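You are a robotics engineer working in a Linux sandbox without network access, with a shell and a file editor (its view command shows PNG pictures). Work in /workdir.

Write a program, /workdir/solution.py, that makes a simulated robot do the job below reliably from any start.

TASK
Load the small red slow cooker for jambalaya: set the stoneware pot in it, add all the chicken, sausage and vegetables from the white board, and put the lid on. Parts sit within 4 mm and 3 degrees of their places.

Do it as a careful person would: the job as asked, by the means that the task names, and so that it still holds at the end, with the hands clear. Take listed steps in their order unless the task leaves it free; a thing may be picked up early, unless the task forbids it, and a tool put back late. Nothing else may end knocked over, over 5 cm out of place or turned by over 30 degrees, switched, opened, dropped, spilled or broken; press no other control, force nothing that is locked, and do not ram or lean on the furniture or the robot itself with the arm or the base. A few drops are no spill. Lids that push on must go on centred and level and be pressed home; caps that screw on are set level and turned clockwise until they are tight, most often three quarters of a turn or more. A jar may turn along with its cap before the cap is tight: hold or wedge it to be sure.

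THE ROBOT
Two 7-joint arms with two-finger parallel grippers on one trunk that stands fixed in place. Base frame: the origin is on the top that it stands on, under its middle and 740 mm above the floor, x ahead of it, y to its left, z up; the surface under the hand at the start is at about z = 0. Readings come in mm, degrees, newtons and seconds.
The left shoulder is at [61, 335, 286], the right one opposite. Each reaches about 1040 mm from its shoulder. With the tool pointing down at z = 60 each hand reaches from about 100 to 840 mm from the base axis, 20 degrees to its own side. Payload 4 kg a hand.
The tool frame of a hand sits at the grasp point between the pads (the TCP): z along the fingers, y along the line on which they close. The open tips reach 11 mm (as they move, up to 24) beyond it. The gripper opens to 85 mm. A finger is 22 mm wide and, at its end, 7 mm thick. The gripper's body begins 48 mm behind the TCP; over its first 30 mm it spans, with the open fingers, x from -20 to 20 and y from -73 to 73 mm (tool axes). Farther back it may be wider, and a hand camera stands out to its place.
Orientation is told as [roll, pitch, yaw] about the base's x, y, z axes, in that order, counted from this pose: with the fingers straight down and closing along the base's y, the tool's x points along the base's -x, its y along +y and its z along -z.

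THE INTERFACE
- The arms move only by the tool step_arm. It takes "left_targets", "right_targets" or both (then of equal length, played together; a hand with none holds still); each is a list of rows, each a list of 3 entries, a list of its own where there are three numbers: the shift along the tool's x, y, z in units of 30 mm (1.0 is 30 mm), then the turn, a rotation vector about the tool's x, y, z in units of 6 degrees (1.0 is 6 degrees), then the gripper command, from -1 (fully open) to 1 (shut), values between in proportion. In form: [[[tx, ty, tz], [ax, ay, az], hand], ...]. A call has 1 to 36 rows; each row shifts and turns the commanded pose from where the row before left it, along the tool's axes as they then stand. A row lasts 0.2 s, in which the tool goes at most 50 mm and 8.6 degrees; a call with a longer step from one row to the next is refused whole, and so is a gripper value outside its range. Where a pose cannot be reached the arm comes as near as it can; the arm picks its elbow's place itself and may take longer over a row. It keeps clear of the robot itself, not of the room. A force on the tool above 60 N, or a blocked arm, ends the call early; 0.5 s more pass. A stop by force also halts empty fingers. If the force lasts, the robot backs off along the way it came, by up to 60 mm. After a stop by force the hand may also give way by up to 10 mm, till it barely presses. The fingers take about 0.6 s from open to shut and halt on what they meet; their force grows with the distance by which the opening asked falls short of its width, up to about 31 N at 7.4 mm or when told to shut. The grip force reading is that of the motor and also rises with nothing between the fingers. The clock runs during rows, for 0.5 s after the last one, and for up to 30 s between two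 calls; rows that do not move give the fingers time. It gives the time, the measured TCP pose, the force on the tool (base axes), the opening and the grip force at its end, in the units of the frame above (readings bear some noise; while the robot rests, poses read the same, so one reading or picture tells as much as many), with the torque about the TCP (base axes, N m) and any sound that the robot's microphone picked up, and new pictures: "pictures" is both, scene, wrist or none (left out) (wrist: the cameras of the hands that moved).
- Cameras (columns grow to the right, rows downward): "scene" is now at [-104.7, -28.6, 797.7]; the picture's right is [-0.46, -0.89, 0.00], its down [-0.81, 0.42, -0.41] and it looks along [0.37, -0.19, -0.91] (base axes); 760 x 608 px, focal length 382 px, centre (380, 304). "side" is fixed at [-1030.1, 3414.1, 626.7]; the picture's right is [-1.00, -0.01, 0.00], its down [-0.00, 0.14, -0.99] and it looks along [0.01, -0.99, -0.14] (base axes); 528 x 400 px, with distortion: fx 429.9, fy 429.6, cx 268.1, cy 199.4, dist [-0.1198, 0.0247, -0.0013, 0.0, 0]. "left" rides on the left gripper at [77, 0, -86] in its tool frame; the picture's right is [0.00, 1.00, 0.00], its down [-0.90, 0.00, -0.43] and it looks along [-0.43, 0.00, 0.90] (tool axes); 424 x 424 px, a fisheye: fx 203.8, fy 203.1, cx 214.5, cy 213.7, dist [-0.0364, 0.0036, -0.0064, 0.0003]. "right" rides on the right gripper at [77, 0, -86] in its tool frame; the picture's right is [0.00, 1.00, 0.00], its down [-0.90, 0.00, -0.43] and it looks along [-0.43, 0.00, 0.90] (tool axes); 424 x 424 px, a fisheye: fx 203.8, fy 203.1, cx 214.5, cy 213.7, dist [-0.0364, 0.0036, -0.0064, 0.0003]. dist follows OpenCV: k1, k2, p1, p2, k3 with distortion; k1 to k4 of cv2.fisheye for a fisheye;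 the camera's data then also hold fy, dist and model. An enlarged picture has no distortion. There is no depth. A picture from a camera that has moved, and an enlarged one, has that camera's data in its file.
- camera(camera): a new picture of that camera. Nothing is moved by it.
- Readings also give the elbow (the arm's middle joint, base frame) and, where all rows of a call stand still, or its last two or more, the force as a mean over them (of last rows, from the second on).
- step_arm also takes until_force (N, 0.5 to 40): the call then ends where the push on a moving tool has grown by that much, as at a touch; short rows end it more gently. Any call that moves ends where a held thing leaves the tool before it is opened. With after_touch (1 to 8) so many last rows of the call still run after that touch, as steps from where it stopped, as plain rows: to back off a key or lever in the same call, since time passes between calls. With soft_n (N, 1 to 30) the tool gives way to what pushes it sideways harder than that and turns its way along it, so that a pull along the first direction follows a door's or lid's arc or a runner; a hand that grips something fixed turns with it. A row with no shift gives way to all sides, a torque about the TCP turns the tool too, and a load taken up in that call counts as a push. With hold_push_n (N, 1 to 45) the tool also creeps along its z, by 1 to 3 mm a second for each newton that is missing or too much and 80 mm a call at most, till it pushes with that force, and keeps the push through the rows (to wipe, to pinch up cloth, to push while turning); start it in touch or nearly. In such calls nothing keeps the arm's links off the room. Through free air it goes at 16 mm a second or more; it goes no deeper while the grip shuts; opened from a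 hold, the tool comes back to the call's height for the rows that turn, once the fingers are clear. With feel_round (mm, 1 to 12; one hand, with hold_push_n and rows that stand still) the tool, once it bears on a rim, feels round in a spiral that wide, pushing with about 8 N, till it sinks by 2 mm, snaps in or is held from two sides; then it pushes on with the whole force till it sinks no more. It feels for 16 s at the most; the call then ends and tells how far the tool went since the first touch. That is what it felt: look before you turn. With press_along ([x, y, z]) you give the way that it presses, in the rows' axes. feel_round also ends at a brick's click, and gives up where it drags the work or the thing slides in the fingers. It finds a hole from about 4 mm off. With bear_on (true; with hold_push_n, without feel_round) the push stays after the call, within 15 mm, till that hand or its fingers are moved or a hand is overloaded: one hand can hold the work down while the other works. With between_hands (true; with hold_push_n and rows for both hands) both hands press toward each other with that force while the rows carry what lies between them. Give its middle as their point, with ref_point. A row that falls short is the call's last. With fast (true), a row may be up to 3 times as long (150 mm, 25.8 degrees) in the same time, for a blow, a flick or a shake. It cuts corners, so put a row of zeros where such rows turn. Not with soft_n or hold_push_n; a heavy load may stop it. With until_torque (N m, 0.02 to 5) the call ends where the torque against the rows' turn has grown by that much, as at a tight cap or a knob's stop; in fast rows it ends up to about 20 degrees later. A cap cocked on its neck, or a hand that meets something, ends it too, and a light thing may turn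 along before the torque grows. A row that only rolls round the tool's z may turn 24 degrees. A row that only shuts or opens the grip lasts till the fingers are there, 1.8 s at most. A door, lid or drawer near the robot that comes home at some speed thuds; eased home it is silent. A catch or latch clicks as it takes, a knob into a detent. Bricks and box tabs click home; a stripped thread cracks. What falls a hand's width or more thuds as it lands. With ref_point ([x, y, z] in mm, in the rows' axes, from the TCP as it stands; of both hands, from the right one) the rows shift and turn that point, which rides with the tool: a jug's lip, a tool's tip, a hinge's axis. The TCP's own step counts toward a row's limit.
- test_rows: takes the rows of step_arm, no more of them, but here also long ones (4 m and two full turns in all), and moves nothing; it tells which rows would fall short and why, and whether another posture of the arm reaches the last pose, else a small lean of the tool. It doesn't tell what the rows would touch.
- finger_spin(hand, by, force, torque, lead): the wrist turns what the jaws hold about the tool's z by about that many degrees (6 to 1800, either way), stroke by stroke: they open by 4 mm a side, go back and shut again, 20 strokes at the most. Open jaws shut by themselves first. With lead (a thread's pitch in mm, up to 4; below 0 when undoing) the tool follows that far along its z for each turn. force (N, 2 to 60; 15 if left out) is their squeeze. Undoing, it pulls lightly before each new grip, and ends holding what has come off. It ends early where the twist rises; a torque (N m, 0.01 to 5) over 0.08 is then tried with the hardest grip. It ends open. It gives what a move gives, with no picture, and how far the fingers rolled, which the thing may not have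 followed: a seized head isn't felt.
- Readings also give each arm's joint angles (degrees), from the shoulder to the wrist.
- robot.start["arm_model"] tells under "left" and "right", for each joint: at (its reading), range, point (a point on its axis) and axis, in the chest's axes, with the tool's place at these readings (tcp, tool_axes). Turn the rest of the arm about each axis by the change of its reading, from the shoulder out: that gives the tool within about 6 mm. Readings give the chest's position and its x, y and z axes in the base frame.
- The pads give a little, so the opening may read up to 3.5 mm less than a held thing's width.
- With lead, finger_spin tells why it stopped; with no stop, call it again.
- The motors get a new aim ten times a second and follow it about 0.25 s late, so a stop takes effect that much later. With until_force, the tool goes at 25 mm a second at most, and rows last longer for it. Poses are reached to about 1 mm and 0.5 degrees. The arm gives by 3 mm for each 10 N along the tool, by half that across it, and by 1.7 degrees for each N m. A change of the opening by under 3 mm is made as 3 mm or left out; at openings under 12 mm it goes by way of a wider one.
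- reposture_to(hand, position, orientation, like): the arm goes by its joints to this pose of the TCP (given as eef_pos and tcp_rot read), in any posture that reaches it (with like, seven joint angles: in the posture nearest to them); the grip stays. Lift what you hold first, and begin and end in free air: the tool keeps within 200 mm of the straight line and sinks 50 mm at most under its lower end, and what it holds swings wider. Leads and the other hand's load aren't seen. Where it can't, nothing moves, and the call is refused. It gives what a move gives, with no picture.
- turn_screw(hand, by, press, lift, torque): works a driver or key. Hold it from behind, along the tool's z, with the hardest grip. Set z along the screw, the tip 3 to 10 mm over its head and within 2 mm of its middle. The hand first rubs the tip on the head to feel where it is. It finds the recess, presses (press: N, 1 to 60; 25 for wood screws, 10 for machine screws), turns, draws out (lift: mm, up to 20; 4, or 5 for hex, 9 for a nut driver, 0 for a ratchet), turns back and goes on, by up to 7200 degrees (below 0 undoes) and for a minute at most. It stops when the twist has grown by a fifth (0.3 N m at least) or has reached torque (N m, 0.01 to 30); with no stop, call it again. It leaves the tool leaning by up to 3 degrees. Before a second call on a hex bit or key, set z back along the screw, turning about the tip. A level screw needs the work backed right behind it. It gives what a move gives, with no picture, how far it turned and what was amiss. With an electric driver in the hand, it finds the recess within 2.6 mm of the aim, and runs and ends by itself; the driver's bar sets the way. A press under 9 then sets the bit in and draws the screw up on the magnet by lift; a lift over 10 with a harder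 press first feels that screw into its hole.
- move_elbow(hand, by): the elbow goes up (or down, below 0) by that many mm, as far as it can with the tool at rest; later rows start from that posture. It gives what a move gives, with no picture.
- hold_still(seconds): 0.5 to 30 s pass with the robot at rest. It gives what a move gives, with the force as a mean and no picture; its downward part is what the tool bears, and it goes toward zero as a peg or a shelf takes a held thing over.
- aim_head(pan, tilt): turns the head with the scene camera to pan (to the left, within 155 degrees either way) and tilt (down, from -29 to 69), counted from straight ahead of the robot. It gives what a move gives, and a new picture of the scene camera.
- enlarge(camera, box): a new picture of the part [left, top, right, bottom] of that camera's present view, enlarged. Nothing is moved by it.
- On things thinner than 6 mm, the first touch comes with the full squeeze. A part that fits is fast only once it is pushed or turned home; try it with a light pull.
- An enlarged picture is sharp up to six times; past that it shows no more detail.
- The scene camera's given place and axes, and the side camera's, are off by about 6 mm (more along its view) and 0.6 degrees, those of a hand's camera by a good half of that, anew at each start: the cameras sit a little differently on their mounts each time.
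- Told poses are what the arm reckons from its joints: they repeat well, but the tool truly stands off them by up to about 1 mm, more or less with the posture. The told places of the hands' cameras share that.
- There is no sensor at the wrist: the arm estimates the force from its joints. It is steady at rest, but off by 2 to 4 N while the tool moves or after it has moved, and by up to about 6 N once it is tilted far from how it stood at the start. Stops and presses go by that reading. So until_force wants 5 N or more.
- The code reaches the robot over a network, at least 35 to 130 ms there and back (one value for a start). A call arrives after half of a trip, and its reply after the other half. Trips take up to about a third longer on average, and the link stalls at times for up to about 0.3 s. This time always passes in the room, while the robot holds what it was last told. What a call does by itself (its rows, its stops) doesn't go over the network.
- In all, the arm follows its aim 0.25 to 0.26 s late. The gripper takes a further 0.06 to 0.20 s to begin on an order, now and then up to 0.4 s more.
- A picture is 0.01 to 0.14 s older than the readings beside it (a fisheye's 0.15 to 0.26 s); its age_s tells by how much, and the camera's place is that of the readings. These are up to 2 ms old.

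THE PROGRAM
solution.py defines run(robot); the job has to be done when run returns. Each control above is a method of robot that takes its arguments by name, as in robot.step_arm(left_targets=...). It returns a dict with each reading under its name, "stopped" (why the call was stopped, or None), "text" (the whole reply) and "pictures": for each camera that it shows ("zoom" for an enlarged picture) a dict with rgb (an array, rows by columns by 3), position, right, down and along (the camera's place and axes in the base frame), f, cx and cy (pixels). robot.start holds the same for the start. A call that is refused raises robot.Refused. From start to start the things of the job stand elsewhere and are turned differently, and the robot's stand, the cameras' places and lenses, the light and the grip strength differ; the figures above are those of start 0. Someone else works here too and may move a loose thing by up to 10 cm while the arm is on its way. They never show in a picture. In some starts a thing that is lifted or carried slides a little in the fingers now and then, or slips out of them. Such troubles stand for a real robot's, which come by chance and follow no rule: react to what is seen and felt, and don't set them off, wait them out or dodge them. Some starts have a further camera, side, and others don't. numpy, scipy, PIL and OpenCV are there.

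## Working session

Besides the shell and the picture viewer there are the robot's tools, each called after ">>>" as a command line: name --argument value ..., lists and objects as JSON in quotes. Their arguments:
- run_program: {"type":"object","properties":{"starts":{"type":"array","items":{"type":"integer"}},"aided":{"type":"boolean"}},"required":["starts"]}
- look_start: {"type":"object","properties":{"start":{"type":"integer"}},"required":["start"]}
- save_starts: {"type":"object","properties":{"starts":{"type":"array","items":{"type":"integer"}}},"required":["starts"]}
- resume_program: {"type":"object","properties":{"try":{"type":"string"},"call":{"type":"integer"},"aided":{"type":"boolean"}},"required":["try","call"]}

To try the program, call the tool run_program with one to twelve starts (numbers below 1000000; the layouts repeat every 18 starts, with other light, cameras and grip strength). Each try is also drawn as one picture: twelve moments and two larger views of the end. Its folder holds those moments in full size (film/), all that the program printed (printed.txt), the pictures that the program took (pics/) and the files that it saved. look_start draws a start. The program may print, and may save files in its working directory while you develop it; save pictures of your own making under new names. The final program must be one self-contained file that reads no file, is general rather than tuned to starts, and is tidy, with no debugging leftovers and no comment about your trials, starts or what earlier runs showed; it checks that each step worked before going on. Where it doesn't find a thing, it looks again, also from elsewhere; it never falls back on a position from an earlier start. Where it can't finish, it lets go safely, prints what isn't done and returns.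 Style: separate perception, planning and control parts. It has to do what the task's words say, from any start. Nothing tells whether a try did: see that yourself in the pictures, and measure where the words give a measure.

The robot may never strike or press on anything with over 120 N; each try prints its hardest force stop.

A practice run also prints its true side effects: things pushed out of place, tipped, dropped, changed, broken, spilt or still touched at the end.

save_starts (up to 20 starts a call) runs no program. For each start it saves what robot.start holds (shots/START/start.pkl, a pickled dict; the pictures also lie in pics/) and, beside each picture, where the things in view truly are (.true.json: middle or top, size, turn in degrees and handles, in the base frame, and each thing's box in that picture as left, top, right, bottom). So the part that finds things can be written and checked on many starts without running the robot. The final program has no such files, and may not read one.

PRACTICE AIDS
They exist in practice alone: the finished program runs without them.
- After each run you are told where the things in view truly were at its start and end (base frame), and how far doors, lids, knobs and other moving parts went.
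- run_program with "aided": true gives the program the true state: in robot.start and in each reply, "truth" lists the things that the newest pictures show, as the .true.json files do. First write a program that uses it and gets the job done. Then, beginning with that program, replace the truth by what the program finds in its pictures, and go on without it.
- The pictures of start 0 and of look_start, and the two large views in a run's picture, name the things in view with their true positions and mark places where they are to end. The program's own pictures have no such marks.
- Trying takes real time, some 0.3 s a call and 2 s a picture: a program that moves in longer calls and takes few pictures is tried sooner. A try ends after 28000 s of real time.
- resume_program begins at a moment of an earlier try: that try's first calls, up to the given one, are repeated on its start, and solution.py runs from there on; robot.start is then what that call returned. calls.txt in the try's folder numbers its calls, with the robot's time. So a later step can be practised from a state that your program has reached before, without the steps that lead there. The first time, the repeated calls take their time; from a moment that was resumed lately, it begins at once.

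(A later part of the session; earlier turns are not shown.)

```bash
cd /workdir && cat src/1_perception.py
```

```text
# ---------------------------------------------------------------------------
# Perception
# ---------------------------------------------------------------------------

# Colours are told as (light, pink, cool): log ratios, counted from the table's wood.
COLOUR_AXES = np.array([[1 / 3, 1 / 3, 1 / 3], [0.86, -1.37, 0.51], [-0.51, -0.35, 0.86]], np.float32)
LIGHT, PINK, COOL = range(3)
NEUTRAL = 0.33  # how cool grey, white and black things are


class Camera:
    """What is learnt about a hand camera: how it sits on its mount, and its colour cast."""

    def __init__(self):
        self.mount, self.wood = np.zeros(6), None

    def balance(self, colours):
        """The colour of the wood among these pixels: the peak that has a neutral peak beside it."""
        colours = colours[colours[:, LIGHT] > 3]
        if self.wood is None:
            edges = np.arange(-1, 1, 0.01)
            counts = ndimage.gaussian_filter(np.histogram2d(*colours[:, 1:].T, bins=(edges, edges))[0], (2, 4))
            paired = counts * np.roll(counts, -round(NEUTRAL / 0.01), 1)
            self.wood = np.r_[4.2, edges[list(np.unravel_index(paired.argmax(), paired.shape))]]
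        wood = self.wood
        for _ in range(3):
            near = np.linalg.norm(colours[:, 1:] - wood[1:], axis=1) < 0.1
            if near.mean() > 0.05:
                wood = np.median(colours[near], 0)
        return wood


class View:
    """A picture of a hand camera, and where it was taken from."""

    # Beyond this angle the lens shows nothing; from this slope on, the gripper may be in the way.
    FIELD, GRIPPER_SLOPE = 1.03, 0.12

    def __init__(self, picture, camera):
        self.camera = camera
        self.told = Pose(np.array(picture["position"], float), Rotation.from_matrix(
            np.stack([picture["right"], picture["down"], picture["along"]], 1)).as_matrix())
        self.focal = np.array([picture["f"], picture["fy"]])
        self.middle, self.dist = np.array([picture["cx"], picture["cy"]]), np.array(picture["dist"])
        rgb = cv2.GaussianBlur(np.asarray(picture["rgb"], np.float32), (0, 0), 0.7)
        colours = np.log(rgb + 3) @ COLOUR_AXES.T
        self.colours = (colours - camera.balance(colours[::3, ::3].reshape(-1, 3))).astype(np.float32)

    def pose(self, mount=None):
        mount = self.camera.mount if mount is None else mount
        twist = Rotation.from_rotvec(mount[3:], degrees=True).as_matrix()
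        return Pose(self.told.p + self.told.R @ mount[:3], self.told.R @ twist)

    @property
    def eye(self):
        return self.pose().p

    def sights(self, points):
        """Directions to the points, in the camera's axes."""
        pose = self.pose()
        return unit((points - pose.p) @ pose.R)

    def sample(self, points, whole=False):
        """Colours seen toward an array (rows, columns, 3) of points; NaN where there is no clear view."""
        sight = self.sights(points)
        angle = np.arccos(np.clip(sight[..., 2:], -1, 1))
        bent = angle * (1 + sum(k * angle ** (2 * i + 2) for i, k in enumerate(self.dist)))
        pixels = (self.middle + self.focal * bent * sight[..., :2] / np.maximum(np.sin(angle), 1e-9)).astype(np.float32)
        colours = cv2.remap(self.colours, pixels[..., 0], pixels[..., 1], cv2.INTER_LINEAR)
        colours[(angle[..., 0] > self.FIELD) | (not whole) & (sight[..., 1] > self.GRIPPER_SLOPE)] = np.nan
        return colours

    def on_level(self, sights, z, mount=None):
        """Where the sights meet a level plane."""
        pose = self.pose(mount)
        rays = sights @ pose.R.T
        return pose.p + rays * ((z - pose.p[2]) / rays[..., 2:])


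class Grid:
    """Square cells on a level plane; rows run along x and columns along y."""

    def __init__(self, low, high, step):
        self.step = step
        self.xs, self.ys = (np.arange(a, b + step / 2, step) for a, b in zip(low, high))
        self.shape = len(self.xs), len(self.ys)

    @classmethod
    def around(cls, centre, reach, step):
        return cls(np.array(centre[:2]) - reach, np.array(centre[:2]) + reach, step)

    def points(self, z):
        return np.stack([*np.meshgrid(self.xs, self.ys, indexing="ij"), np.full(self.shape, float(z))], -1)

    def place(self, row, column, z):
        return np.array([self.xs[0] + row * self.step, self.ys[0] + column * self.step, z])

    def ring(self, inner, outer):
        """Kernel of the cells between two radii."""
        n = int(outer / self.step)
        r = np.hypot(*np.mgrid[-n:n + 1, -n:n + 1]) * self.step
        return ((r >= inner) & (r <= outer)).astype(np.float32)


TABLE = Grid((-100, -1250), (950, 900), 5.0)


def is_wood(colours):
    return (np.abs(colours[..., PINK]) < 0.1) & (np.abs(colours[..., COOL]) < 0.14) & (colours[..., LIGHT] > -0.9)


def is_white(colours):
    return (np.abs(colours[..., PINK]) < 0.12) & (np.abs(colours[..., COOL] - NEUTRAL) < 0.17) & (colours[..., LIGHT] > -0.8)


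def is_black(colours):
    return (colours[..., LIGHT] < -1.3) | (colours[..., LIGHT] < -0.45) & (np.abs(colours[..., COOL] - NEUTRAL) < 0.2)


def is_glass(colours):
    return (np.abs(colours[..., PINK]) < 0.1) & (np.abs(colours[..., COOL] - 0.16) < 0.12) & (colours[..., LIGHT] > -0.9)


def is_blue(colours):
    return (colours[..., COOL] > 0.48) & (colours[..., PINK] < 0) & (colours[..., LIGHT] > -1)


def warmth(colours):
    """Zero on all neutral things, light or dark, so that blurred edges of wood keep their place."""
    return np.exp(colours[..., LIGHT]) * (NEUTRAL - colours[..., COOL])


def brightness(colours):
    return np.exp(colours[..., LIGHT])


def backdrop(colours):
    """Higher on wood and on white things than on black ones, even where those shine."""
    return warmth(colours) / NEUTRAL + 0.6 * brightness(colours)


def mean_over(values, seen, kernel):
    """Mean of the values over the seen cells under a kernel, and the share of it that is seen."""
    def total(a):
        return cv2.filter2D(a.astype(np.float32), -1, kernel / kernel.sum(), borderType=cv2.BORDER_CONSTANT)
    share = total(seen)
    return total(np.where(seen, values, 0)) / np.maximum(share, 1e-3), share


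def peaks(score, least, apart):
    """Rows and columns of the local maxima, best first."""
    rows, columns = np.nonzero((score > least) & (score == ndimage.maximum_filter(score, apart)))
    order = np.argsort(-score[rows, columns])
    return list(zip(rows[order], columns[order]))


@dataclass
class Rim:
    """The edge of a round thing: its inside passes the test, and the signal rises outside it."""
    radius: float
    z: float
    test: callable
    signal: callable


@dataclass
class Tabs:
    """A pair of black handles, by where their sides show best."""
    radii: tuple
    z: float
    width: float


COOKER_RIM, COOKER_HANDLES = Rim(114.0, 116.5, is_white, warmth), Tabs((119.0, 129.0), 75.0, 58.0)
POT_RIM, POT_LUGS = Rim(107.4, 92.5, is_black, backdrop), Tabs((113.0, 123.0), 96.0, 50.0)
LID_RIM, LID_BAND = Rim(97.0, 3.0, is_glass, warmth), Rim(91.2, 5.0, is_black, brightness)


@dataclass
class Vessel:
    """A round thing: the middle of its foot, and the direction of its handles."""
    centre: np.ndarray
    yaw: float = None


@dataclass
class Circle:
    """A level circle as traced in one view."""
    view: View
    centre: np.ndarray
    radius: float
    sights: np.ndarray
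    share: float


def fit_circle(points, centre, radius, stiffness):
    """Robust circle through level points; its radius is drawn toward the given one."""
    guess = np.r_[centre[:2], radius]
    for scale in (6, 4, 3, 2, 1.5, 1.5, 1.5):
        offsets = points[:, :2] - guess[:2]
        misfit = np.linalg.norm(offsets, axis=1) - guess[2]
        weights = 1 / (1 + (misfit / scale) ** 2) ** 2
        J = np.c_[unit(offsets), np.ones(len(points))]
        guess = guess + np.linalg.solve(J.T @ (J * weights[:, None]) + np.diag([0.01, 0.01, stiffness]),
                                        J.T @ (weights * misfit) + [0, 0, stiffness * (radius - guess[2])])
    return at_height(guess, centre[2]), guess[2], np.abs(misfit)


def trace_circle(view, rim, foot, reach=16.0):
    """Follows the rim of a thing that stands near this place; None if too little of it shows."""
    spokes, centre, size = heading(np.arange(0, 360, 2.0)), foot + rim.z * UP, rim.radius
    pixel = np.linalg.norm(centre - view.eye) / view.focal[0]
    for span in (reach, max(5.0, 3 * pixel), max(4.0, 2.5 * pixel)):
        radii = size + np.arange(-span - 6, span + 6.1, 0.25)
        profiles = rim.signal(view.sample(centre + spokes[:, None] * radii[:, None]))
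        rises = ndimage.gaussian_filter(profiles, (0.5, 2.5 * pixel), order=(0, 1), mode=("wrap", "nearest"))[:, 24:-24]
        seen = np.isfinite(rises).all(1)
        if seen.sum() < 30:
            return None
        rises = rises[seen]
        strong = rises.max(1) > 0.35 * np.percentile(rises.max(1), 70)
        points = (centre + spokes[seen] * radii[24:-24][rises.argmax(1), None])[strong]
        if len(points) < 20:
            return None
        centre, size, misfit = fit_circle(points, centre, rim.radius, stiffness=3.0)
    good = misfit < max(1.0, 0.7 * pixel)
    return Circle(view, centre, size, view.sights(points[good]), good.mean() * len(points) / len(spokes))


def find_circle(view, rim, base=0.0, near=None, within=140.0):
    """The rim of a thing that stands at this height, or None."""
    grid = TABLE if near is None else Grid.around(near, within + rim.radius + 30, 4.0)
    colours = view.sample(grid.points(base + rim.z))
    seen = np.isfinite(colours[..., 0])
    inside, share = mean_over(rim.test(colours), seen, grid.ring(0.6 * rim.radius, rim.radius - 2))
    outside, _ = mean_over(is_wood(colours), seen, grid.ring(rim.radius + 3, rim.radius + 16))
    score = inside * (inside + outside) * np.clip(share / 0.6, 0, 1)
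    circles = [trace_circle(view, rim, grid.place(*peak, base)) for peak in peaks(score, 0.6, 15)[:4]]
    circles = [c for c in circles if c and c.share > 0.25 and abs(c.radius - rim.radius) < 0.045 * rim.radius]
    return max(circles, key=lambda c: c.share, default=None)


def agreed_vessel(circles, rim):
    """The thing whose rim most of these circles show, or None."""
    circles = [c for c in circles if c]
    groups = [[b for b in circles if np.linalg.norm(a.centre - b.centre) < 20] for a in circles]
    best = max(groups, key=lambda group: sum(c.share ** 2 for c in group), default=[])
    if sum(c.share for c in best) < 0.45:
        return None
    weights = [c.share ** 2 / np.sum((c.view.eye - c.centre) ** 2) for c in best]
    return Vessel(np.average([c.centre for c in best], 0, weights) - rim.z * UP)


def stands_there(view, rim, vessel):
    """Whether a view, even a slanting or partly blocked one, shows the rim where it is thought to be."""
    circle = trace_circle(view, rim, vessel.centre)
    print('  stands',circle and (round(circle.share,2),circle.centre-vessel.centre,round(circle.radius,1)))  #D
    return bool(circle) and circle.share > 0.1 and level_distance(circle.centre, vessel.centre) < 7


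def find_walls(views):
    """How far the table is seen to reach, ahead and to the right."""
    wood = np.any([ndimage.binary_opening(is_wood(v.sample(TABLE.points(0), whole=True)), iterations=2)
                   for v in views], 0)
    labels, count = ndimage.label(wood)
    wood &= (np.bincount(labels.ravel()) > 250)[labels]
    wood[TABLE.xs < 60] = False
    return TABLE.xs[wood.sum(1) >= 8].max(), TABLE.ys[wood.sum(0) >= 8].min()


def calibrate(camera, circles, rim, foot, doubt):
    """Finds how the camera sits on its mount from its views of one rim, whose foot is known to within doubt.

    Gives the foot as it then comes out, or None if the views don't agree.
    """
    z, radius = foot[2] + rim.z, rim.radius

    def misfits(x):
        return [np.linalg.norm(c.view.on_level(c.sights, z, x[:6])[:, :2] - x[6:], axis=1) - radius for c in circles]

    def residuals(x):
        return np.concatenate([m * np.sqrt(2 / len(m)) / 0.6 for m in misfits(x)]
                              + [x[:3] / [2.5, 2.5, 5.0], x[3:6] / 0.35, (x[6:] - foot[:2]) / doubt])

    x = optimize.least_squares(residuals, np.r_[np.zeros(6), foot[:2]]).x
    print('  calib',len(circles),np.round(x,2).tolist(),[round(float(np.sqrt(np.mean(m ** 2))),2) for m in misfits(x)])  #D
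    if max(np.sqrt(np.mean(m ** 2)) for m in misfits(x)) > 1.5:
        return None
    camera.mount = x[:6]
    return at_height(x[6:], foot[2])


def rough_yaw(views, foot, rim, tabs):
    """Direction of a pair of tabs, which look black from wherever the rim leaves them in sight."""
    angles, radius = np.arange(0, 360, 2.0), tabs.radii[1] - 3
    points = foot + tabs.z * UP + radius * heading(angles)
    black, seen = np.zeros(len(angles)), np.zeros(len(angles))
    for view in views:
        colours = view.sample(points[None])[0]
        passing = points + (view.eye - points) * (rim.z - tabs.z) / (view.eye[2] - points[0, 2])
        clear = np.isfinite(colours[:, 0]) & (np.linalg.norm((passing - foot)[:, :2], axis=1) > rim.radius + 3)
        weight = clear / np.sum((view.eye - points) ** 2, 1) ** 2
        black += weight * ((colours[:, LIGHT] < -1) | (colours[:, LIGHT] < 0.1) & (colours[:, COOL] > 0.17))
        seen += weight
    share = np.where(seen > 0, black / np.maximum(seen, 1e-30), 0.4)
    steps = round(np.degrees(tabs.width / radius) / 2)
    score = ndimage.uniform_filter1d(share, steps, mode="wrap")
    score -= 0.3 * (np.roll(score, steps) + np.roll(score, -steps))
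    return angles[(score + np.roll(score, len(angles) // 2)).argmax()]


def trace_tab(view, foot, yaw, tabs):
    """Direction of a tab from the middle of its vessel, by its two sides; None if they don't show."""
    offsets = np.arange(-tabs.width / 2 - 24, tabs.width / 2 + 24, 0.25)
    points = (foot + tabs.z * UP + np.linspace(*tabs.radii, 12)[:, None, None] * heading(yaw)
              + offsets[:, None] * heading(yaw + 90))
    rises = ndimage.gaussian_filter1d(backdrop(view.sample(points)).mean(0), 5, order=1, mode="nearest")
    if not np.isfinite(rises).all():
        return None
    first, second = np.meshgrid(np.arange(len(offsets)), np.arange(len(offsets)), indexing="ij")
    fits = np.abs(offsets[second] - offsets[first] - tabs.width) < 5
    strength = np.where(fits, np.sqrt(np.maximum(-rises[first], 0) * np.maximum(rises[second], 0)), 0)
    if strength.max() < 0.006:
        return None
    sides = offsets[list(np.unravel_index(strength.argmax(), strength.shape))]
    return yaw + np.degrees(np.arctan2(sides.mean(), np.mean(tabs.radii)))


def find_yaw(views, foot, rim, tabs):
    """Direction of a pair of tabs, each traced from the nearest view; None if they don't show or disagree."""
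    rough, found = rough_yaw(views, foot, rim, tabs), []
    for yaw in (rough, rough + 180):
        view = min(views, key=lambda v: level_distance(v.eye, foot + tabs.radii[0] * heading(yaw)))
        traced = trace_tab(view, foot, yaw, tabs)
        found += [] if traced is None else [traced - yaw]
    print('  yaw',rough,np.array(found))  #D
    return rough + np.mean(found) if found and np.ptp(found) < 3 else None


def find_pot(view, near):
    """The pot, from a view above it; None if it isn't at the height of the given place."""
    circle = find_circle(view, POT_RIM, near[2], near)
    print('  pot circle',circle and (round(circle.share,2),circle.centre,round(circle.radius,1)))  #D
    if circle is None or circle.share < 0.35:
        return None
    foot = at_height(circle.centre, near[2])
    return Vessel(foot, find_yaw([view], foot, POT_RIM, POT_LUGS))


def find_leaflets(views, back_wall):
    """Front edges (right end, left end) of the leaflets that stand before the back wall."""
    maps = np.array([view.sample(TABLE.points(0)) for view in views])
    seen = np.isfinite(maps[..., 0]).sum(0)
    wood = is_wood(maps).any(0)
    evidence = is_white(maps).sum(0) / np.maximum(seen, 1) * ~wood
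    x, y = np.mgrid[-20:21, -56:57] * TABLE.step
    scores, yaws = [], np.arange(-20, 21, 2.0)
    for yaw in yaws:
        behind, aside = (x * d[0] + y * d[1] for d in (heading(yaw), heading(yaw + 90)))
        face, front = (0 < behind) & (behind < 20), (-20 < behind) & (behind < 0)
        span, beyond = np.abs(aside) < LEAFLET_WIDTH / 2, np.abs(np.abs(aside) - LEAFLET_WIDTH / 2 - 15) < 15
        white, share = mean_over(evidence, seen > 0, face * span * 1.0)
        scores.append((white * mean_over(wood, seen > 0, front * span * 1.0)[0]
                       - 0.1 * mean_over(evidence, seen > 0, face * beyond * 1.0)[0]) * (share > 0.5))
    scores = np.array(scores) * (np.abs(TABLE.xs - back_wall + 200) < 110)[:, None]
    edges = []
    for row, column in peaks(scores.max(0), 0.3, 81):
        half = LEAFLET_WIDTH / 2 * heading(yaws[scores[:, row, column].argmax()] + 90)
        edges.append((TABLE.place(row, column, 0) - half, TABLE.place(row, column, 0) + half))
    return edges


def find_lid(view, near=None):
    """The rim of the glass lid, if that lies on the table with its black knob in the middle; or None."""
    circle = find_circle(view, LID_RIM, near=near)
    if circle is None:
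        return None
    knob = view.sample(Grid.around(circle.centre, 5, 2.5).points(LID_TOP - 3))
    return circle if is_black(knob).mean() > 0.6 else None


@dataclass(eq=False)
class Piece:
    """A piece of food as seen in one view, with its outline as offsets from its middle."""
    kind: str
    centre: np.ndarray
    outline: np.ndarray
    view: View

    @property
    def slant(self):
        """How far from straight down it was seen, in degrees."""
        return np.degrees(np.arctan2(level_distance(self.view.eye, self.centre), self.view.eye[2] - self.centre[2]))


# Pink and cool of each kind of food.
FOOD_TINTS = {"chicken": (0.22, 0.10), "sausage": (0.37, -0.06), "onion": (-0.03, 0.20),
              "pepper": (-0.82, 0.03), "celery": (-0.55, -0.27), "tomato": (0.70, -0.35)}


def food_masks(colours, step):
    """Cells of red, of green and of pale food. Pale food lies between the wood and the board around it."""
    light, pink, cool = np.moveaxis(colours, -1, 0)
    seen, plain = np.isfinite(light), np.abs(pink + 0.015) < 0.075
    window = np.ones((2 * int(45 / step) + 1,) * 2, np.float32)
    level, share = mean_over(cool, seen & plain & (np.abs(cool) < 0.12), window)
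    wood = np.where(share > 0.04, level, 0)
    level, share = mean_over(cool - wood, seen & plain & (np.abs(cool - wood - NEUTRAL) < 0.09) & (light > -0.5), window)
    board = np.where(share > 0.15, level, NEUTRAL + 0.03)
    pale = plain & (cool - wood > 0.105) & (cool - wood < board - 0.05) & (light > -0.6)
    return (pink > 0.115) & (light > -1.7), (pink < -0.25) & (cool < 0.3) & (light > -1.7), pale


def find_pieces(view, grid, cooker):
    """The pieces of food on the table and the board; what lies on the blue tray is not meant."""
    points = grid.points(FOOD_MIDDLE)
    smooth = cv2.GaussianBlur(view.sample(points), (0, 0), 1.2 / grid.step)
    outside = np.linalg.norm((points - cooker.centre)[..., :2], axis=2) > COOKER_R + 1
    masks, seen = [mask & outside for mask in food_masks(smooth, grid.step)], np.isfinite(smooth[..., 0])
    blue = mean_over(is_blue(smooth), seen & ~masks[0], grid.ring(28, 40))[0]
    cut_off = ndimage.binary_dilation(~seen, border_value=True, iterations=2)
    pieces = []
    for mask, pale in zip(masks, (False, False, True)):
        mask = cv2.morphologyEx(mask.astype(np.uint8), cv2.MORPH_OPEN, grid.ring(0, 5.5).astype(np.uint8))
        depth = cv2.distanceTransform(mask, cv2.DIST_L2, 5) * grid.step
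        labels = ndimage.label(mask)[0]
        for label, box in enumerate(ndimage.find_objects(labels), 1):
            cells = np.argwhere(labels[box] == label) + [box[0].start, box[1].start]
            if not 260 < len(cells) * grid.step ** 2 < (1300 if pale else 3200) or cut_off[tuple(cells.T)].any():
                continue
            for part in split_blob(cells, depth[tuple(cells.T)], grid.step):
                middle = part.mean(0)
                centre, offsets = grid.place(*middle, FOOD_MIDDLE), (part - middle) * grid.step
                radii = np.linalg.norm(offsets, axis=1)
                if radii.max() > 32 or blue[tuple(middle.round().astype(int))] > 0.55:
                    continue
                tint = np.median(smooth[tuple(part[radii < 10].T)], 0)[1:]
                kind = min(FOOD_TINTS, key=lambda k: np.linalg.norm(tint - FOOD_TINTS[k]))
                if pale and not stands_out(view, centre, tint):
                    continue
                pieces.append(Piece(kind, centre, cv2.convexHull(offsets.astype(np.float32))[:, 0], view))
    return pieces


def stands_out(view, centre, tint):
    """Whether a pale patch is a thing of its own: greener than what is around it, and unlike most of that."""
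    around = view.sample(centre + np.linspace(22, 27, 4)[:, None, None] * heading(np.arange(0, 360, 6.0)))
    around = around[np.isfinite(around[..., 0])]
    return tint[0] - np.median(around[:, PINK]) < -0.016 and np.mean(np.abs(around[:, COOL] - tint[1]) > 0.06) > 0.75


def split_blob(cells, depths, step):
    """Shares a blob's cells among the pieces that touch in it."""
    seeds, free = [], depths > 7
    while free.any():
        seeds.append(cells[free][depths[free].argmax()])
        free &= np.linalg.norm(cells - seeds[-1], axis=1) * step > 23
    if not seeds:
        return []
    nearest = np.linalg.norm(cells[:, None] - np.array(seeds), axis=2).argmin(1)
    return [cells[nearest == i] for i in range(len(seeds))]


def read_ground(view, points):
    """Shares of these points that are raised (board or tray), and that other food takes up."""
    colours = view.sample(points)
    return 1 - is_wood(colours).mean(), np.mean((colours[..., PINK] > 0.13) | (colours[..., PINK] < -0.3))


def find_contents(view, pot):
    """Places on the pot's floor that food takes up."""
    points = Grid.around(pot.centre, POT_INNER_R, 4.0).points(pot.centre[2] + POT_FLOOR + FOOD_MIDDLE)
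    colours = view.sample(points)
    taken = (np.linalg.norm((points - pot.centre)[..., :2], axis=2) < POT_INNER_R - 8) & (colours[..., LIGHT] > -1.5)
    taken &= (np.abs(colours[..., PINK]) > 0.16) | (colours[..., LIGHT] > -0.3)
    return points[ndimage.binary_opening(taken, np.ones((3, 3)))]


@dataclass
class Scene:
    """What is known of the room and of the things in it."""
    walls: tuple
    leaflets: list = field(default_factory=list)
    cooker: Vessel = None
    pot: Vessel = None
    lid: Vessel = None
    food: list = field(default_factory=list)

    @property
    def pot_is_in(self):
        return bool(self.pot) and self.pot.centre[2] > POT_SEAT / 2

    def place_pot(self, pot):
        """Lists the pot. If it is in the cooker and far from where that was, they have moved together."""
        self.pot = pot
        if self.pot_is_in and not (self.cooker and level_distance(pot.centre, self.cooker.centre) < 12):
            self.cooker = Vessel(at_height(pot.centre, 0))

    def find_vessels(self, views):
        """Lists the cooker, the pot and the lid from overviews; of what hasn't moved, the closer measure is kept."""
        def newer(known, found):
            return known if not found or known and np.linalg.norm(known.centre - found.centre) < 12 else found

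        pots = [find_circle(view, POT_RIM, z) for view in views for z in (0, POT_SEAT)]
        self.place_pot(newer(self.pot, agreed_vessel(pots, POT_RIM)))
        if not self.pot_is_in:
            self.cooker = newer(self.cooker, agreed_vessel([find_circle(v, COOKER_RIM) for v in views], COOKER_RIM))
        self.lid = newer(self.lid, agreed_vessel([find_lid(view) for view in views], LID_RIM))

    def note(self, pieces):
        """Lists pieces of food in place of their earlier sightings."""
        for piece in pieces:
            self.food = [p for p in self.food if level_distance(p.centre, piece.centre) > 20] + [piece]
```

```bash
cd /workdir && sed -n 55,80p runs/015_start7/calls.txt | cut -c1-250; ls runs/015_start7 runs/015_start7/film; cat dbg.py; cat mk.sh lg.sh
```

```text
55 89.2 s camera
56 90.5 s step_arm
57 95.7 s step_arm
58 96.8 s hold_still
59 96.9 s camera
60 100.5 s step_arm
61 102.4 s step_arm
62 105.9 s step_arm
63 111.3 s step_arm
64 112.4 s hold_still
65 112.5 s camera
66 113.8 s step_arm
67 115.1 s step_arm
68 122.3 s step_arm
69 124.4 s step_arm
70 125.6 s step_arm
71 127.3 s step_arm
72 128.9 s step_arm
73 130.1 s step_arm
74 132.8 s reposture_to
75 135.5 s reposture_to
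76 138.2 s reposture_to
77 140.8 s reposture_to
78 143.3 s reposture_to
79 145.7 s reposture_to
80 146.8 s hold_still
runs/015_start7:
calls.txt
film
film.png
log.txt
pics
printed.txt
solution.py

runs/015_start7/film:
00_0s.png
01_26s.png
02_44s.png
03_69s.png
04_96s.png
05_129s.png
06_154s.png
07_200s.png
08_252s.png
09_313s.png
10_367s.png
11_449s.png
np.set_printoptions(precision=1,suppress=True,linewidth=200,legacy='1.25')
STD=('time_s','left_','right_','chest','head pan','stops so')
def extra(r): return ' | '.join(l for l in r['text'].split('\n') if not l.startswith(STD) and 'joints allow' not in l)
def show(a,tag=''):
    r=a.link.latest;h=a.side
    print(tag,h[0],r['time_s'],r[h+'_eef_pos'],r[h+'_tcp_rot'],'err',np.round(a.aim.gap(a.pose),1),'F',r[h+'_force'],'M',r[h+'_moment'],'w',r[h+'_gripper_width'],'q',np.round(r[h+'_joint angles']).astype(int))
def truth(r,name):
    t=r.get('truth',[]);t=t['things'] if isinstance(t,dict) else t
    return [a for a in t if name in a['name'] and 'size' in a]
def watch(link,control,reply):
    link.n=getattr(link,'n',0)+1
    if reply.get('pictures'): link.seen=reply;print('    [pic call',link.n,list(reply['pictures']),']')
    x=extra(reply) if control!='camera' else ''
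    if x and 'as much as was asked' not in x: print('    !',link.n,control,x[:260])
def check(job,what,v):
    r=job.link.seen;n={'cooker':'slow cooker','pot':'stoneware','lid':'small glass','piece':''}[what]
    T=truth(r,n);out=f'  {what} {v.centre} {getattr(v,"yaw",None) and round(v.yaw,1)}'
    if T:
        t=min(T,key=lambda t:level_distance(t['centre'],v.centre));c=np.array(t['centre'],float)
        if what=='cooker': c=c+8*heading(t['yaw']-90)
        out+=f" TRUE {t['name']} err {(v.centre-c)[:2]} z {t['foot_top_z']} yaw {t['yaw']} tilt {t['tilt']}"
        if getattr(v,'yaw',None) is not None: out+=f" yawerr {wrap(v.yaw-t['yaw'],180):.1f}"
    if T or what!='piece': print(out)
def report(job):
    s=job.scene;print('SURVEY t',job.link.latest['time_s'],s.walls,'leaf',[np.r_[a[:2],b[:2]].round() for a,b in s.leaflets],*[(n,getattr(s,n) and getattr(s,n).centre) for n in('cooker','pot','lid')])
    print('   ',len(s.food),*[f'{p.kind}({p.centre[0]:.0f},{p.centre[1]:.0f})' for p in sorted(s.food,key=lambda p:p.kind)])
import builtins
def print(*a,**k):
    with open('log.txt','a') as f: builtins.print(*a,file=f,**k)
import sys
_add=FoodAdding.add
def _logged(self,*a):
    try: _add(self,*a)
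    except Failure as f: print('FAILED piece',f);raise
FoodAdding.add=_logged
#!/bin/sh
# mk.sh dev [extra]: with debug lines; mk.sh: the clean program
cd /workdir
if [ "$1" = dev ]; then shift; cat src/[0-4]_*.py dbg.py "$@" > solution.py; else cat src/[0-4]_*.py | grep -v '#D$' > solution.py; fi
python -c "import solution"
#!/bin/sh
# lg.sh run-prefix: the notable lines of each log
for d in /workdir/runs/$1_*; do echo "== $(basename $d)"; grep -h "${2:-FAILED\|  !\|not confirmed\|Stopped\|Not done\|may not\|not seen going\|^end\|begin path}" $d/log.txt | cut -c1-${W:-170}; done
```

View /workdir/runs/015_start7/film.png

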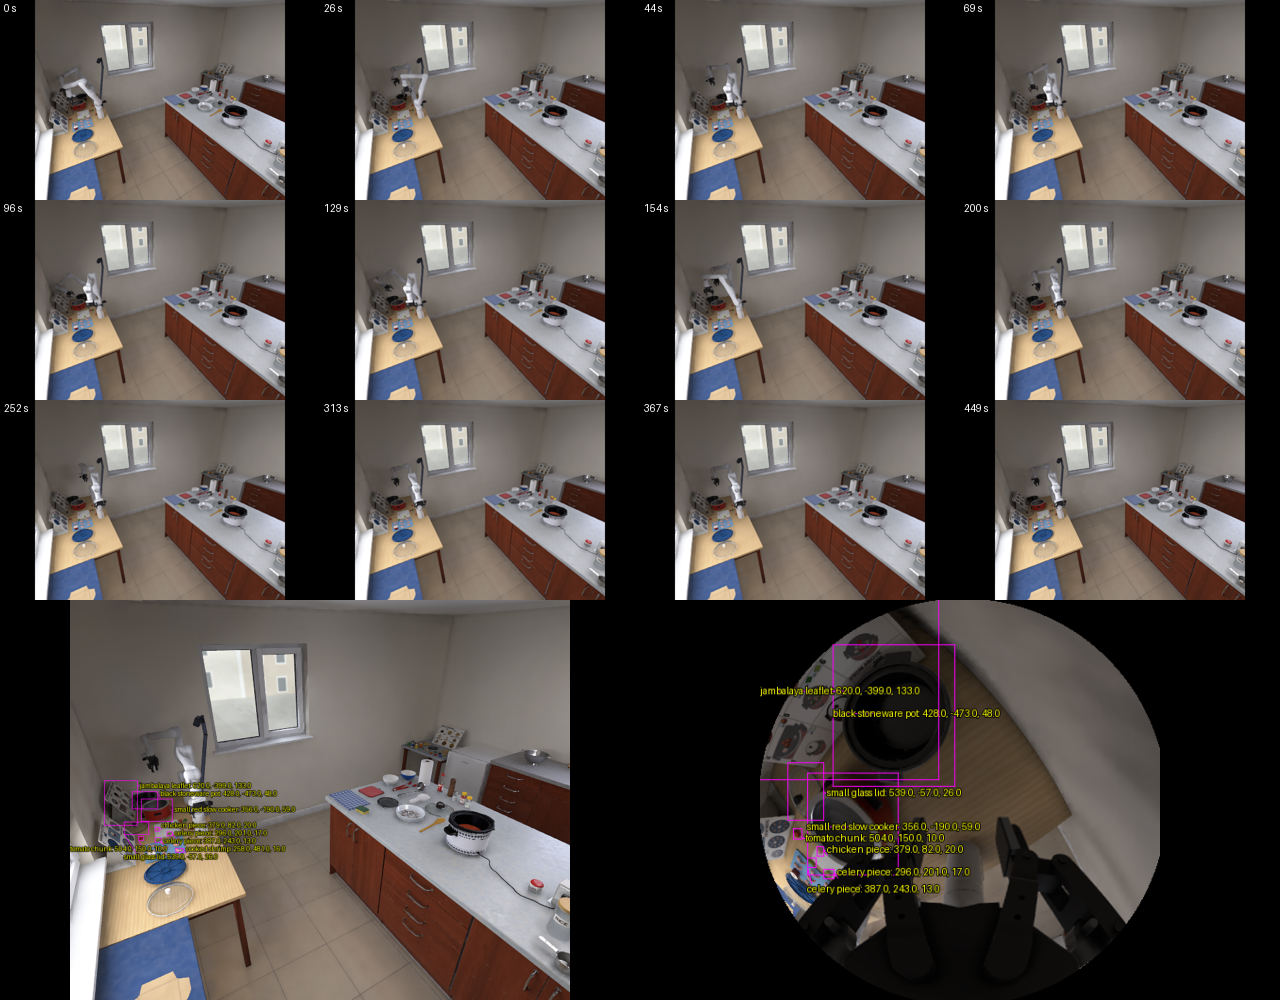

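```bash
cd /workdir && ls runs/015_start7/pics | head -60; cat mont.py; cat runs/015_start17/log.txt | cut -c1-220 | sed -n 1,75p
```

```text
000_left.json
000_left.png
000_right.json
000_right.png
000_scene.json
000_scene.png
000_side.json
000_side.png
010_left.json
010_left.png
014_left.json
014_left.png
017_left.json
017_left.png
021_left.json
021_left.png
026_right.json
026_right.png
030_right.json
030_right.png
033_right.json
033_right.png
037_right.json
037_right.png
041_right.json
041_right.png
045_right.json
045_right.png
049_right.json
049_right.png
052_right.json
052_right.png
056_right.json
056_right.png
065_right.json
065_right.png
069_right.json
069_right.png
074_right.json
074_right.png
082_right.json
082_right.png
102_left.json
102_left.png
105_left.json
105_left.png
109_left.json
109_left.png
112_left.json
112_left.png
118_right.json
118_right.png
122_right.json
122_right.png
125_right.json
125_right.png
128_right.json
128_right.png
132_right.json
132_right.png
import sys,cv2,numpy as np,os
out=sys.argv[1]; cols=int(sys.argv[2]); sc=float(sys.argv[3]); G=float(os.environ.get('G',1))
ims=[cv2.imread(f) for f in sys.argv[4:]]
ims=[cv2.resize(i,None,fx=sc,fy=sc,interpolation=cv2.INTER_CUBIC if sc>1 else cv2.INTER_AREA) for i in ims]
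ims=[(255*(i/255.)**(1/G)).astype(np.uint8) for i in ims]
h=max(i.shape[0] for i in ims); w=max(i.shape[1] for i in ims)
rows=(len(ims)+cols-1)//cols
M=np.zeros((rows*h,cols*w,3),np.uint8)
for k,i in enumerate(ims):
    r,c=divmod(k,cols); M[r*h:r*h+i.shape[0],c*w:c*w+i.shape[1]]=i
    if os.environ.get('L'): cv2.putText(M,'/'.join(sys.argv[4+k].replace('/pics','').split('/')[-2:])[:-4],(c*w+3,r*h+12),0,.4,(0,255,255))
cv2.imwrite(out,M)
    [pic call 4 ['left'] ]
    [pic call 7 ['left'] ]
    [pic call 10 ['left'] ]
    [pic call 13 ['left'] ]
    [pic call 20 ['right'] ]
    [pic call 23 ['right'] ]
    [pic call 26 ['right'] ]
    [pic call 29 ['right'] ]
    [pic call 32 ['right'] ]
    [pic call 35 ['right'] ]
    [pic call 38 ['right'] ]
    [pic call 41 ['right'] ]
SURVEY t 58.3 (745.0, -1050.0) leaf [array([ 545., -330.,  545.,   90.]), array([  533., -1005.,   547.,  -585.])] ('cooker', array([ 230.7, -582.1,    0. ])) ('pot', array([ 300.8, -908.1,    0. ])) ('lid', array([ 600.
    11 celery(461,-302) celery(190,-323) chicken(296,-336) chicken(373,-221) onion(447,-611) pepper(158,-158) sausage(262,-213) sausage(121,-223) sausage(385,-339) tomato(258,-410) tomato(439,-196)
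    [pic call 44 ['right'] ]
    [pic call 47 ['right'] ]
    [pic call 50 ['right'] ]
    [pic call 53 ['right'] ]
  calib 4 [-0.04, -0.88, -5.08, 0.06, -0.03, -0.24, 232.93, -583.91] [0.32, 0.32, 0.43, 0.28]
  yaw 8.0 [1.  1.4]
  cooker [ 232.9 -583.9    0. ] 9.2 TRUE small red slow cooker err [0.2 0.2] z [0.0, 118.0] yaw -171.0 tilt 0 yawerr 0.2
    [pic call 56 ['right'] ]
  pot circle (0.83, array([ 303.5, -911.1,   92.5]), 107.8)
  yaw 146.0 [-2.  -1.7]
  pot [ 303.5 -911.1    0. ] 144.1 TRUE black stoneware pot err [-0.5 -0.1] z [0.0, 96.0] yaw 144.0 tilt 0 yawerr 0.1
pot plan 12.7 aside 38
    [pic call 60 ['right'] ]
  stands (0.26, array([-3.5,  2.8, 92.5]), 109.3)
  feel 0.0 None [-0.5 -1.8  0.5]
pot grip r 92.3 [207.7, -914.4, 85.2] [-39.1, -0.1, 92.3] err [0.5 0.9] F [-0.1, -1.5, 1.5] M [0.38, 0.22, 0.33] w 19.9 q [-80  58  30  74 -66  79  41]
    ! 64 step_arm stopped in row 19 (right hand): the held thing left the tool; the commanded pose is now the measured one
pot over r 99.7 [174.2, -719.0, 230.9] [-40.0, 0.1, 126.5] err [0. 0.] F [0.5, -1.6, 1.2] M [0.33, -0.21, 0.23] w 0.0 q [-77  37  30  87 -40  96  62]
FAILED put_in the pot has slipped from the fingers
    [pic call 74 ['left'] ]
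    [pic call 77 ['left'] ]
    [pic call 80 ['left'] ]
    [pic call 83 ['left'] ]
    [pic call 91 ['right'] ]
    [pic call 94 ['right'] ]
    [pic call 97 ['right'] ]
    [pic call 100 ['right'] ]
    [pic call 103 ['right'] ]
    [pic call 106 ['right'] ]
    [pic call 109 ['right'] ]
    [pic call 112 ['right'] ]
SURVEY t 166.2 (755.0, -1050.0) leaf [array([ 545., -330.,  545.,   90.]), array([  538., -1010.,   552.,  -590.])] ('cooker', array([ 232.9, -583.9,    0. ])) ('pot', array([  45.7, -786.3,    0. ])) ('lid', array([ 600
    11 celery(194,-323) celery(463,-297) chicken(298,-337) chicken(375,-219) onion(450,-613) pepper(159,-157) sausage(261,-209) sausage(388,-340) sausage(123,-222) tomato(261,-408) tomato(441,-194)
    [pic call 115 ['right'] ]
    [pic call 118 ['right'] ]
    [pic call 121 ['right'] ]
    [pic call 124 ['right'] ]
  calib 4 [0.05, -1.1, -5.17, 0.04, -0.06, -0.23, 233.91, -582.68] [0.3, 0.36, 0.4, 0.29]
  yaw 8.0 [1.  1.3]
  cooker [ 233.9 -582.7    0. ] 9.2 TRUE small red slow cooker err [ 0.2 -0.6] z [0.0, 118.0] yaw -171.0 tilt 0 yawerr 0.2
    [pic call 127 ['right'] ]
  pot circle (0.86, array([  45.6, -785.7,   92.5]), 107.7)
  yaw 116.0 [-2.  -1.9]
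  pot [  45.6 -785.7    0. ] 114.1 TRUE black stoneware pot err [-0.4  0.3] z [0.0, 96.0] yaw 114.0 tilt 0 yawerr 0.1
pot plan 11.7 aside 62
    [pic call 131 ['right'] ]
  stands (0.18, array([-1.6,  2.9, 92.5]), 109.7)
  feel 0.0 None [ 0.1 -3.5  2.4]
pot grip r 202.3 [-49.7, -778.8, 85.6] [-39.4, 0.0, 86.3] err [0.8 0.6] F [1.8, -2.2, 1.6] M [0.58, 0.25, 0.7] w 18.5 q [-105   54   36   89  -56   86   68]
pot over r 211.9 [203.0, -671.5, 230.3] [-39.4, 0.1, 161.3] err [1.8 0.6] F [0.8, 2.2, -5.1] M [-0.22, -0.22, -0.29] w 13.3 q [-68  39  23  81 -25 101  77]
    [pic call 137 ['right'] ]
  stands (0.28, array([  0.5,   1.2, 116.5]), 114.1)
  feel 91.7 stopped in row 4 (right hand): the force on the tool changed by as muc [ 0.4  4.  -4.3]
  feel 75.4 stopped in row 7 (right hand): the force on the tool changed by as muc [ 0.4  1.7 -4.7]
  feel 33.7 stopped in row 14 (right hand): the force on the tool changed by as mu [-2.8 -3.5  0.1]
  feel 18.5 stopped in row 7 (right hand): the force on the tool changed by as muc [-3.  -3.4 -0.9]
    [pic call 148 ['right'] ]
  pot circle (0.68, array([ 235.1, -579.5,  128.5]), 108.4)
  yaw 10.0 [-0.9 -1.8]
  pot [ 235.1 -579.5   36. ] 8.7 TRUE black stoneware pot err [ 0.1 -0.5] z [36.0, 132.0] yaw -171.0 tilt 0 yawerr -0.3
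align 3.4 -0.5
```

```bash
cd /workdir && grep -h "pot plan\|pot grip\|pot over" runs/01[2-5]_*/log.txt | cut -c1-190; G=1.8 L=1 python mont.py v/a.png 3 1 runs/015_start7/pics/074_right.png runs/015_start7/pics/082_right.png runs/015_start7/film/04_96s.png runs/015_start7/film/05_129s.png $(ls runs/015_start17/pics/1[5-7]*_right.png | tail -4)
```

```text
pot plan 8.6 aside -38
pot grip r 95.3 [337.2, -394.2, 85.8] [39.0, 0.3, 148.4] err [1.1 1.1] F [0.7, -3.1, 1.6] M [0.24, -0.16, -0.25] w 20.1 q [ 17  39   3 117  29  57 -69]
pot over r 105.0 [358.0, -112.9, 231.1] [40.1, 0.2, 142.0] err [0.5 0.3] F [1.6, -0.2, -10.6] M [0.6, -0.05, -0.41] w 20.5 q [ 40  42  -3  74   8 105 -82]
pot plan 12.2 aside 38
pot grip r 98.8 [208.2, -914.5, 84.3] [-38.9, 0.2, 92.2] err [0.7 1.1] F [-0.1, -2.1, 2.1] M [0.35, 0.72, 0.14] w 20.3 q [-76  60  39  74 -72  83  44]
pot over r 107.5 [168.9, -654.0, 230.5] [-39.9, 0.5, 137.1] err [0.8 0.6] F [-0.8, -1.4, -6.5] M [-0.51, 0.49, -0.04] w 19.9 q [-68  34  40  96 -36  97  76]
pot plan 12.1 aside 30
pot grip r 92.1 [361.1, -530.3, 85.2] [39.1, 0.1, 151.0] err [1.  0.9] F [-1.8, 1.1, 5.2] M [0.51, -0.24, 0.12] w 18.9 q [ 20  43  35 117  21  41 -37]
pot over r 101.7 [299.1, -206.0, 229.4] [39.8, 0.0, -150.3] err [1.8 0.2] F [-0.6, 0.3, -9.4] M [0.71, 0.22, 0.25] w 18.9 q [ 73  15  10 121  32  71 -50]
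pot plan 10.6 aside 86
pot grip r 89.4 [368.8, -320.5, 85.6] [-39.5, 0.0, -16.0] err [1.  0.5] F [-1.2, 0.1, 3.0] M [0.3, 0.01, 0.06] w 19.5 q [ 44  42  22 114  18  55 126]
pot over r 98.4 [331.2, -95.0, 230.4] [-40.0, -0.2, -87.2] err [1.6 0.3] F [0.3, -1.9, -10.0] M [0.27, -0.81, -0.36] w 19.5 q [ 47  40  33  83 -27 104  84]
pot plan 12.7 aside 38
pot grip r 92.3 [207.7, -914.4, 85.2] [-39.1, -0.1, 92.3] err [0.5 0.9] F [-0.1, -1.5, 1.5] M [0.38, 0.22, 0.33] w 19.9 q [-80  58  30  74 -66  79  41]
pot over r 99.7 [174.2, -719.0, 230.9] [-40.0, 0.1, 126.5] err [0. 0.] F [0.5, -1.6, 1.2] M [0.33, -0.21, 0.23] w 0.0 q [-77  37  30  87 -40  96  62]
pot plan 11.7 aside 62
pot grip r 202.3 [-49.7, -778.8, 85.6] [-39.4, 0.0, 86.3] err [0.8 0.6] F [1.8, -2.2, 1.6] M [0.58, 0.25, 0.7] w 18.5 q [-105   54   36   89  -56   86   68]
pot over r 211.9 [203.0, -671.5, 230.3] [-39.4, 0.1, 161.3] err [1.8 0.6] F [0.8, 2.2, -5.1] M [-0.22, -0.22, -0.29] w 13.3 q [-68  39  23  81 -25 101  77]
pot plan 12.5 aside 30
pot grip r 95.6 [361.1, -529.9, 85.5] [-39.1, -0.2, -29.1] err [1.1 1. ] F [-1.8, 1.4, 3.2] M [0.35, -0.12, 0.1] w 18.9 q [  0  39   7 116  42  51 122]
pot over r 105.0 [299.1, -206.1, 231.0] [-40.0, 0.2, 29.7] err [0.9 0.2] F [-1.6, 1.2, -9.8] M [0.7, 0.33, 0.35] w 18.9 q [ 44  17 -25 120  37  78 121]
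pot plan 13.1 aside 78
pot grip r 102.4 [359.3, -487.8, 85.6] [-39.2, 0.2, -86.0] err [0.7 0.9] F [-2.7, 1.2, 2.0] M [-0.14, -0.89, 0.16] w 18.7 q [-11  48   9  92   8  77 109]
pot over r 111.3 [443.1, -213.2, 233.0] [-40.5, -0.4, -101.6] err [3.7 0.9] F [0.3, -5.9, -1.7] M [-0.1, -0.69, 0.31] w 12.0 q [ 11  44   6  68 -15 107  74]
```

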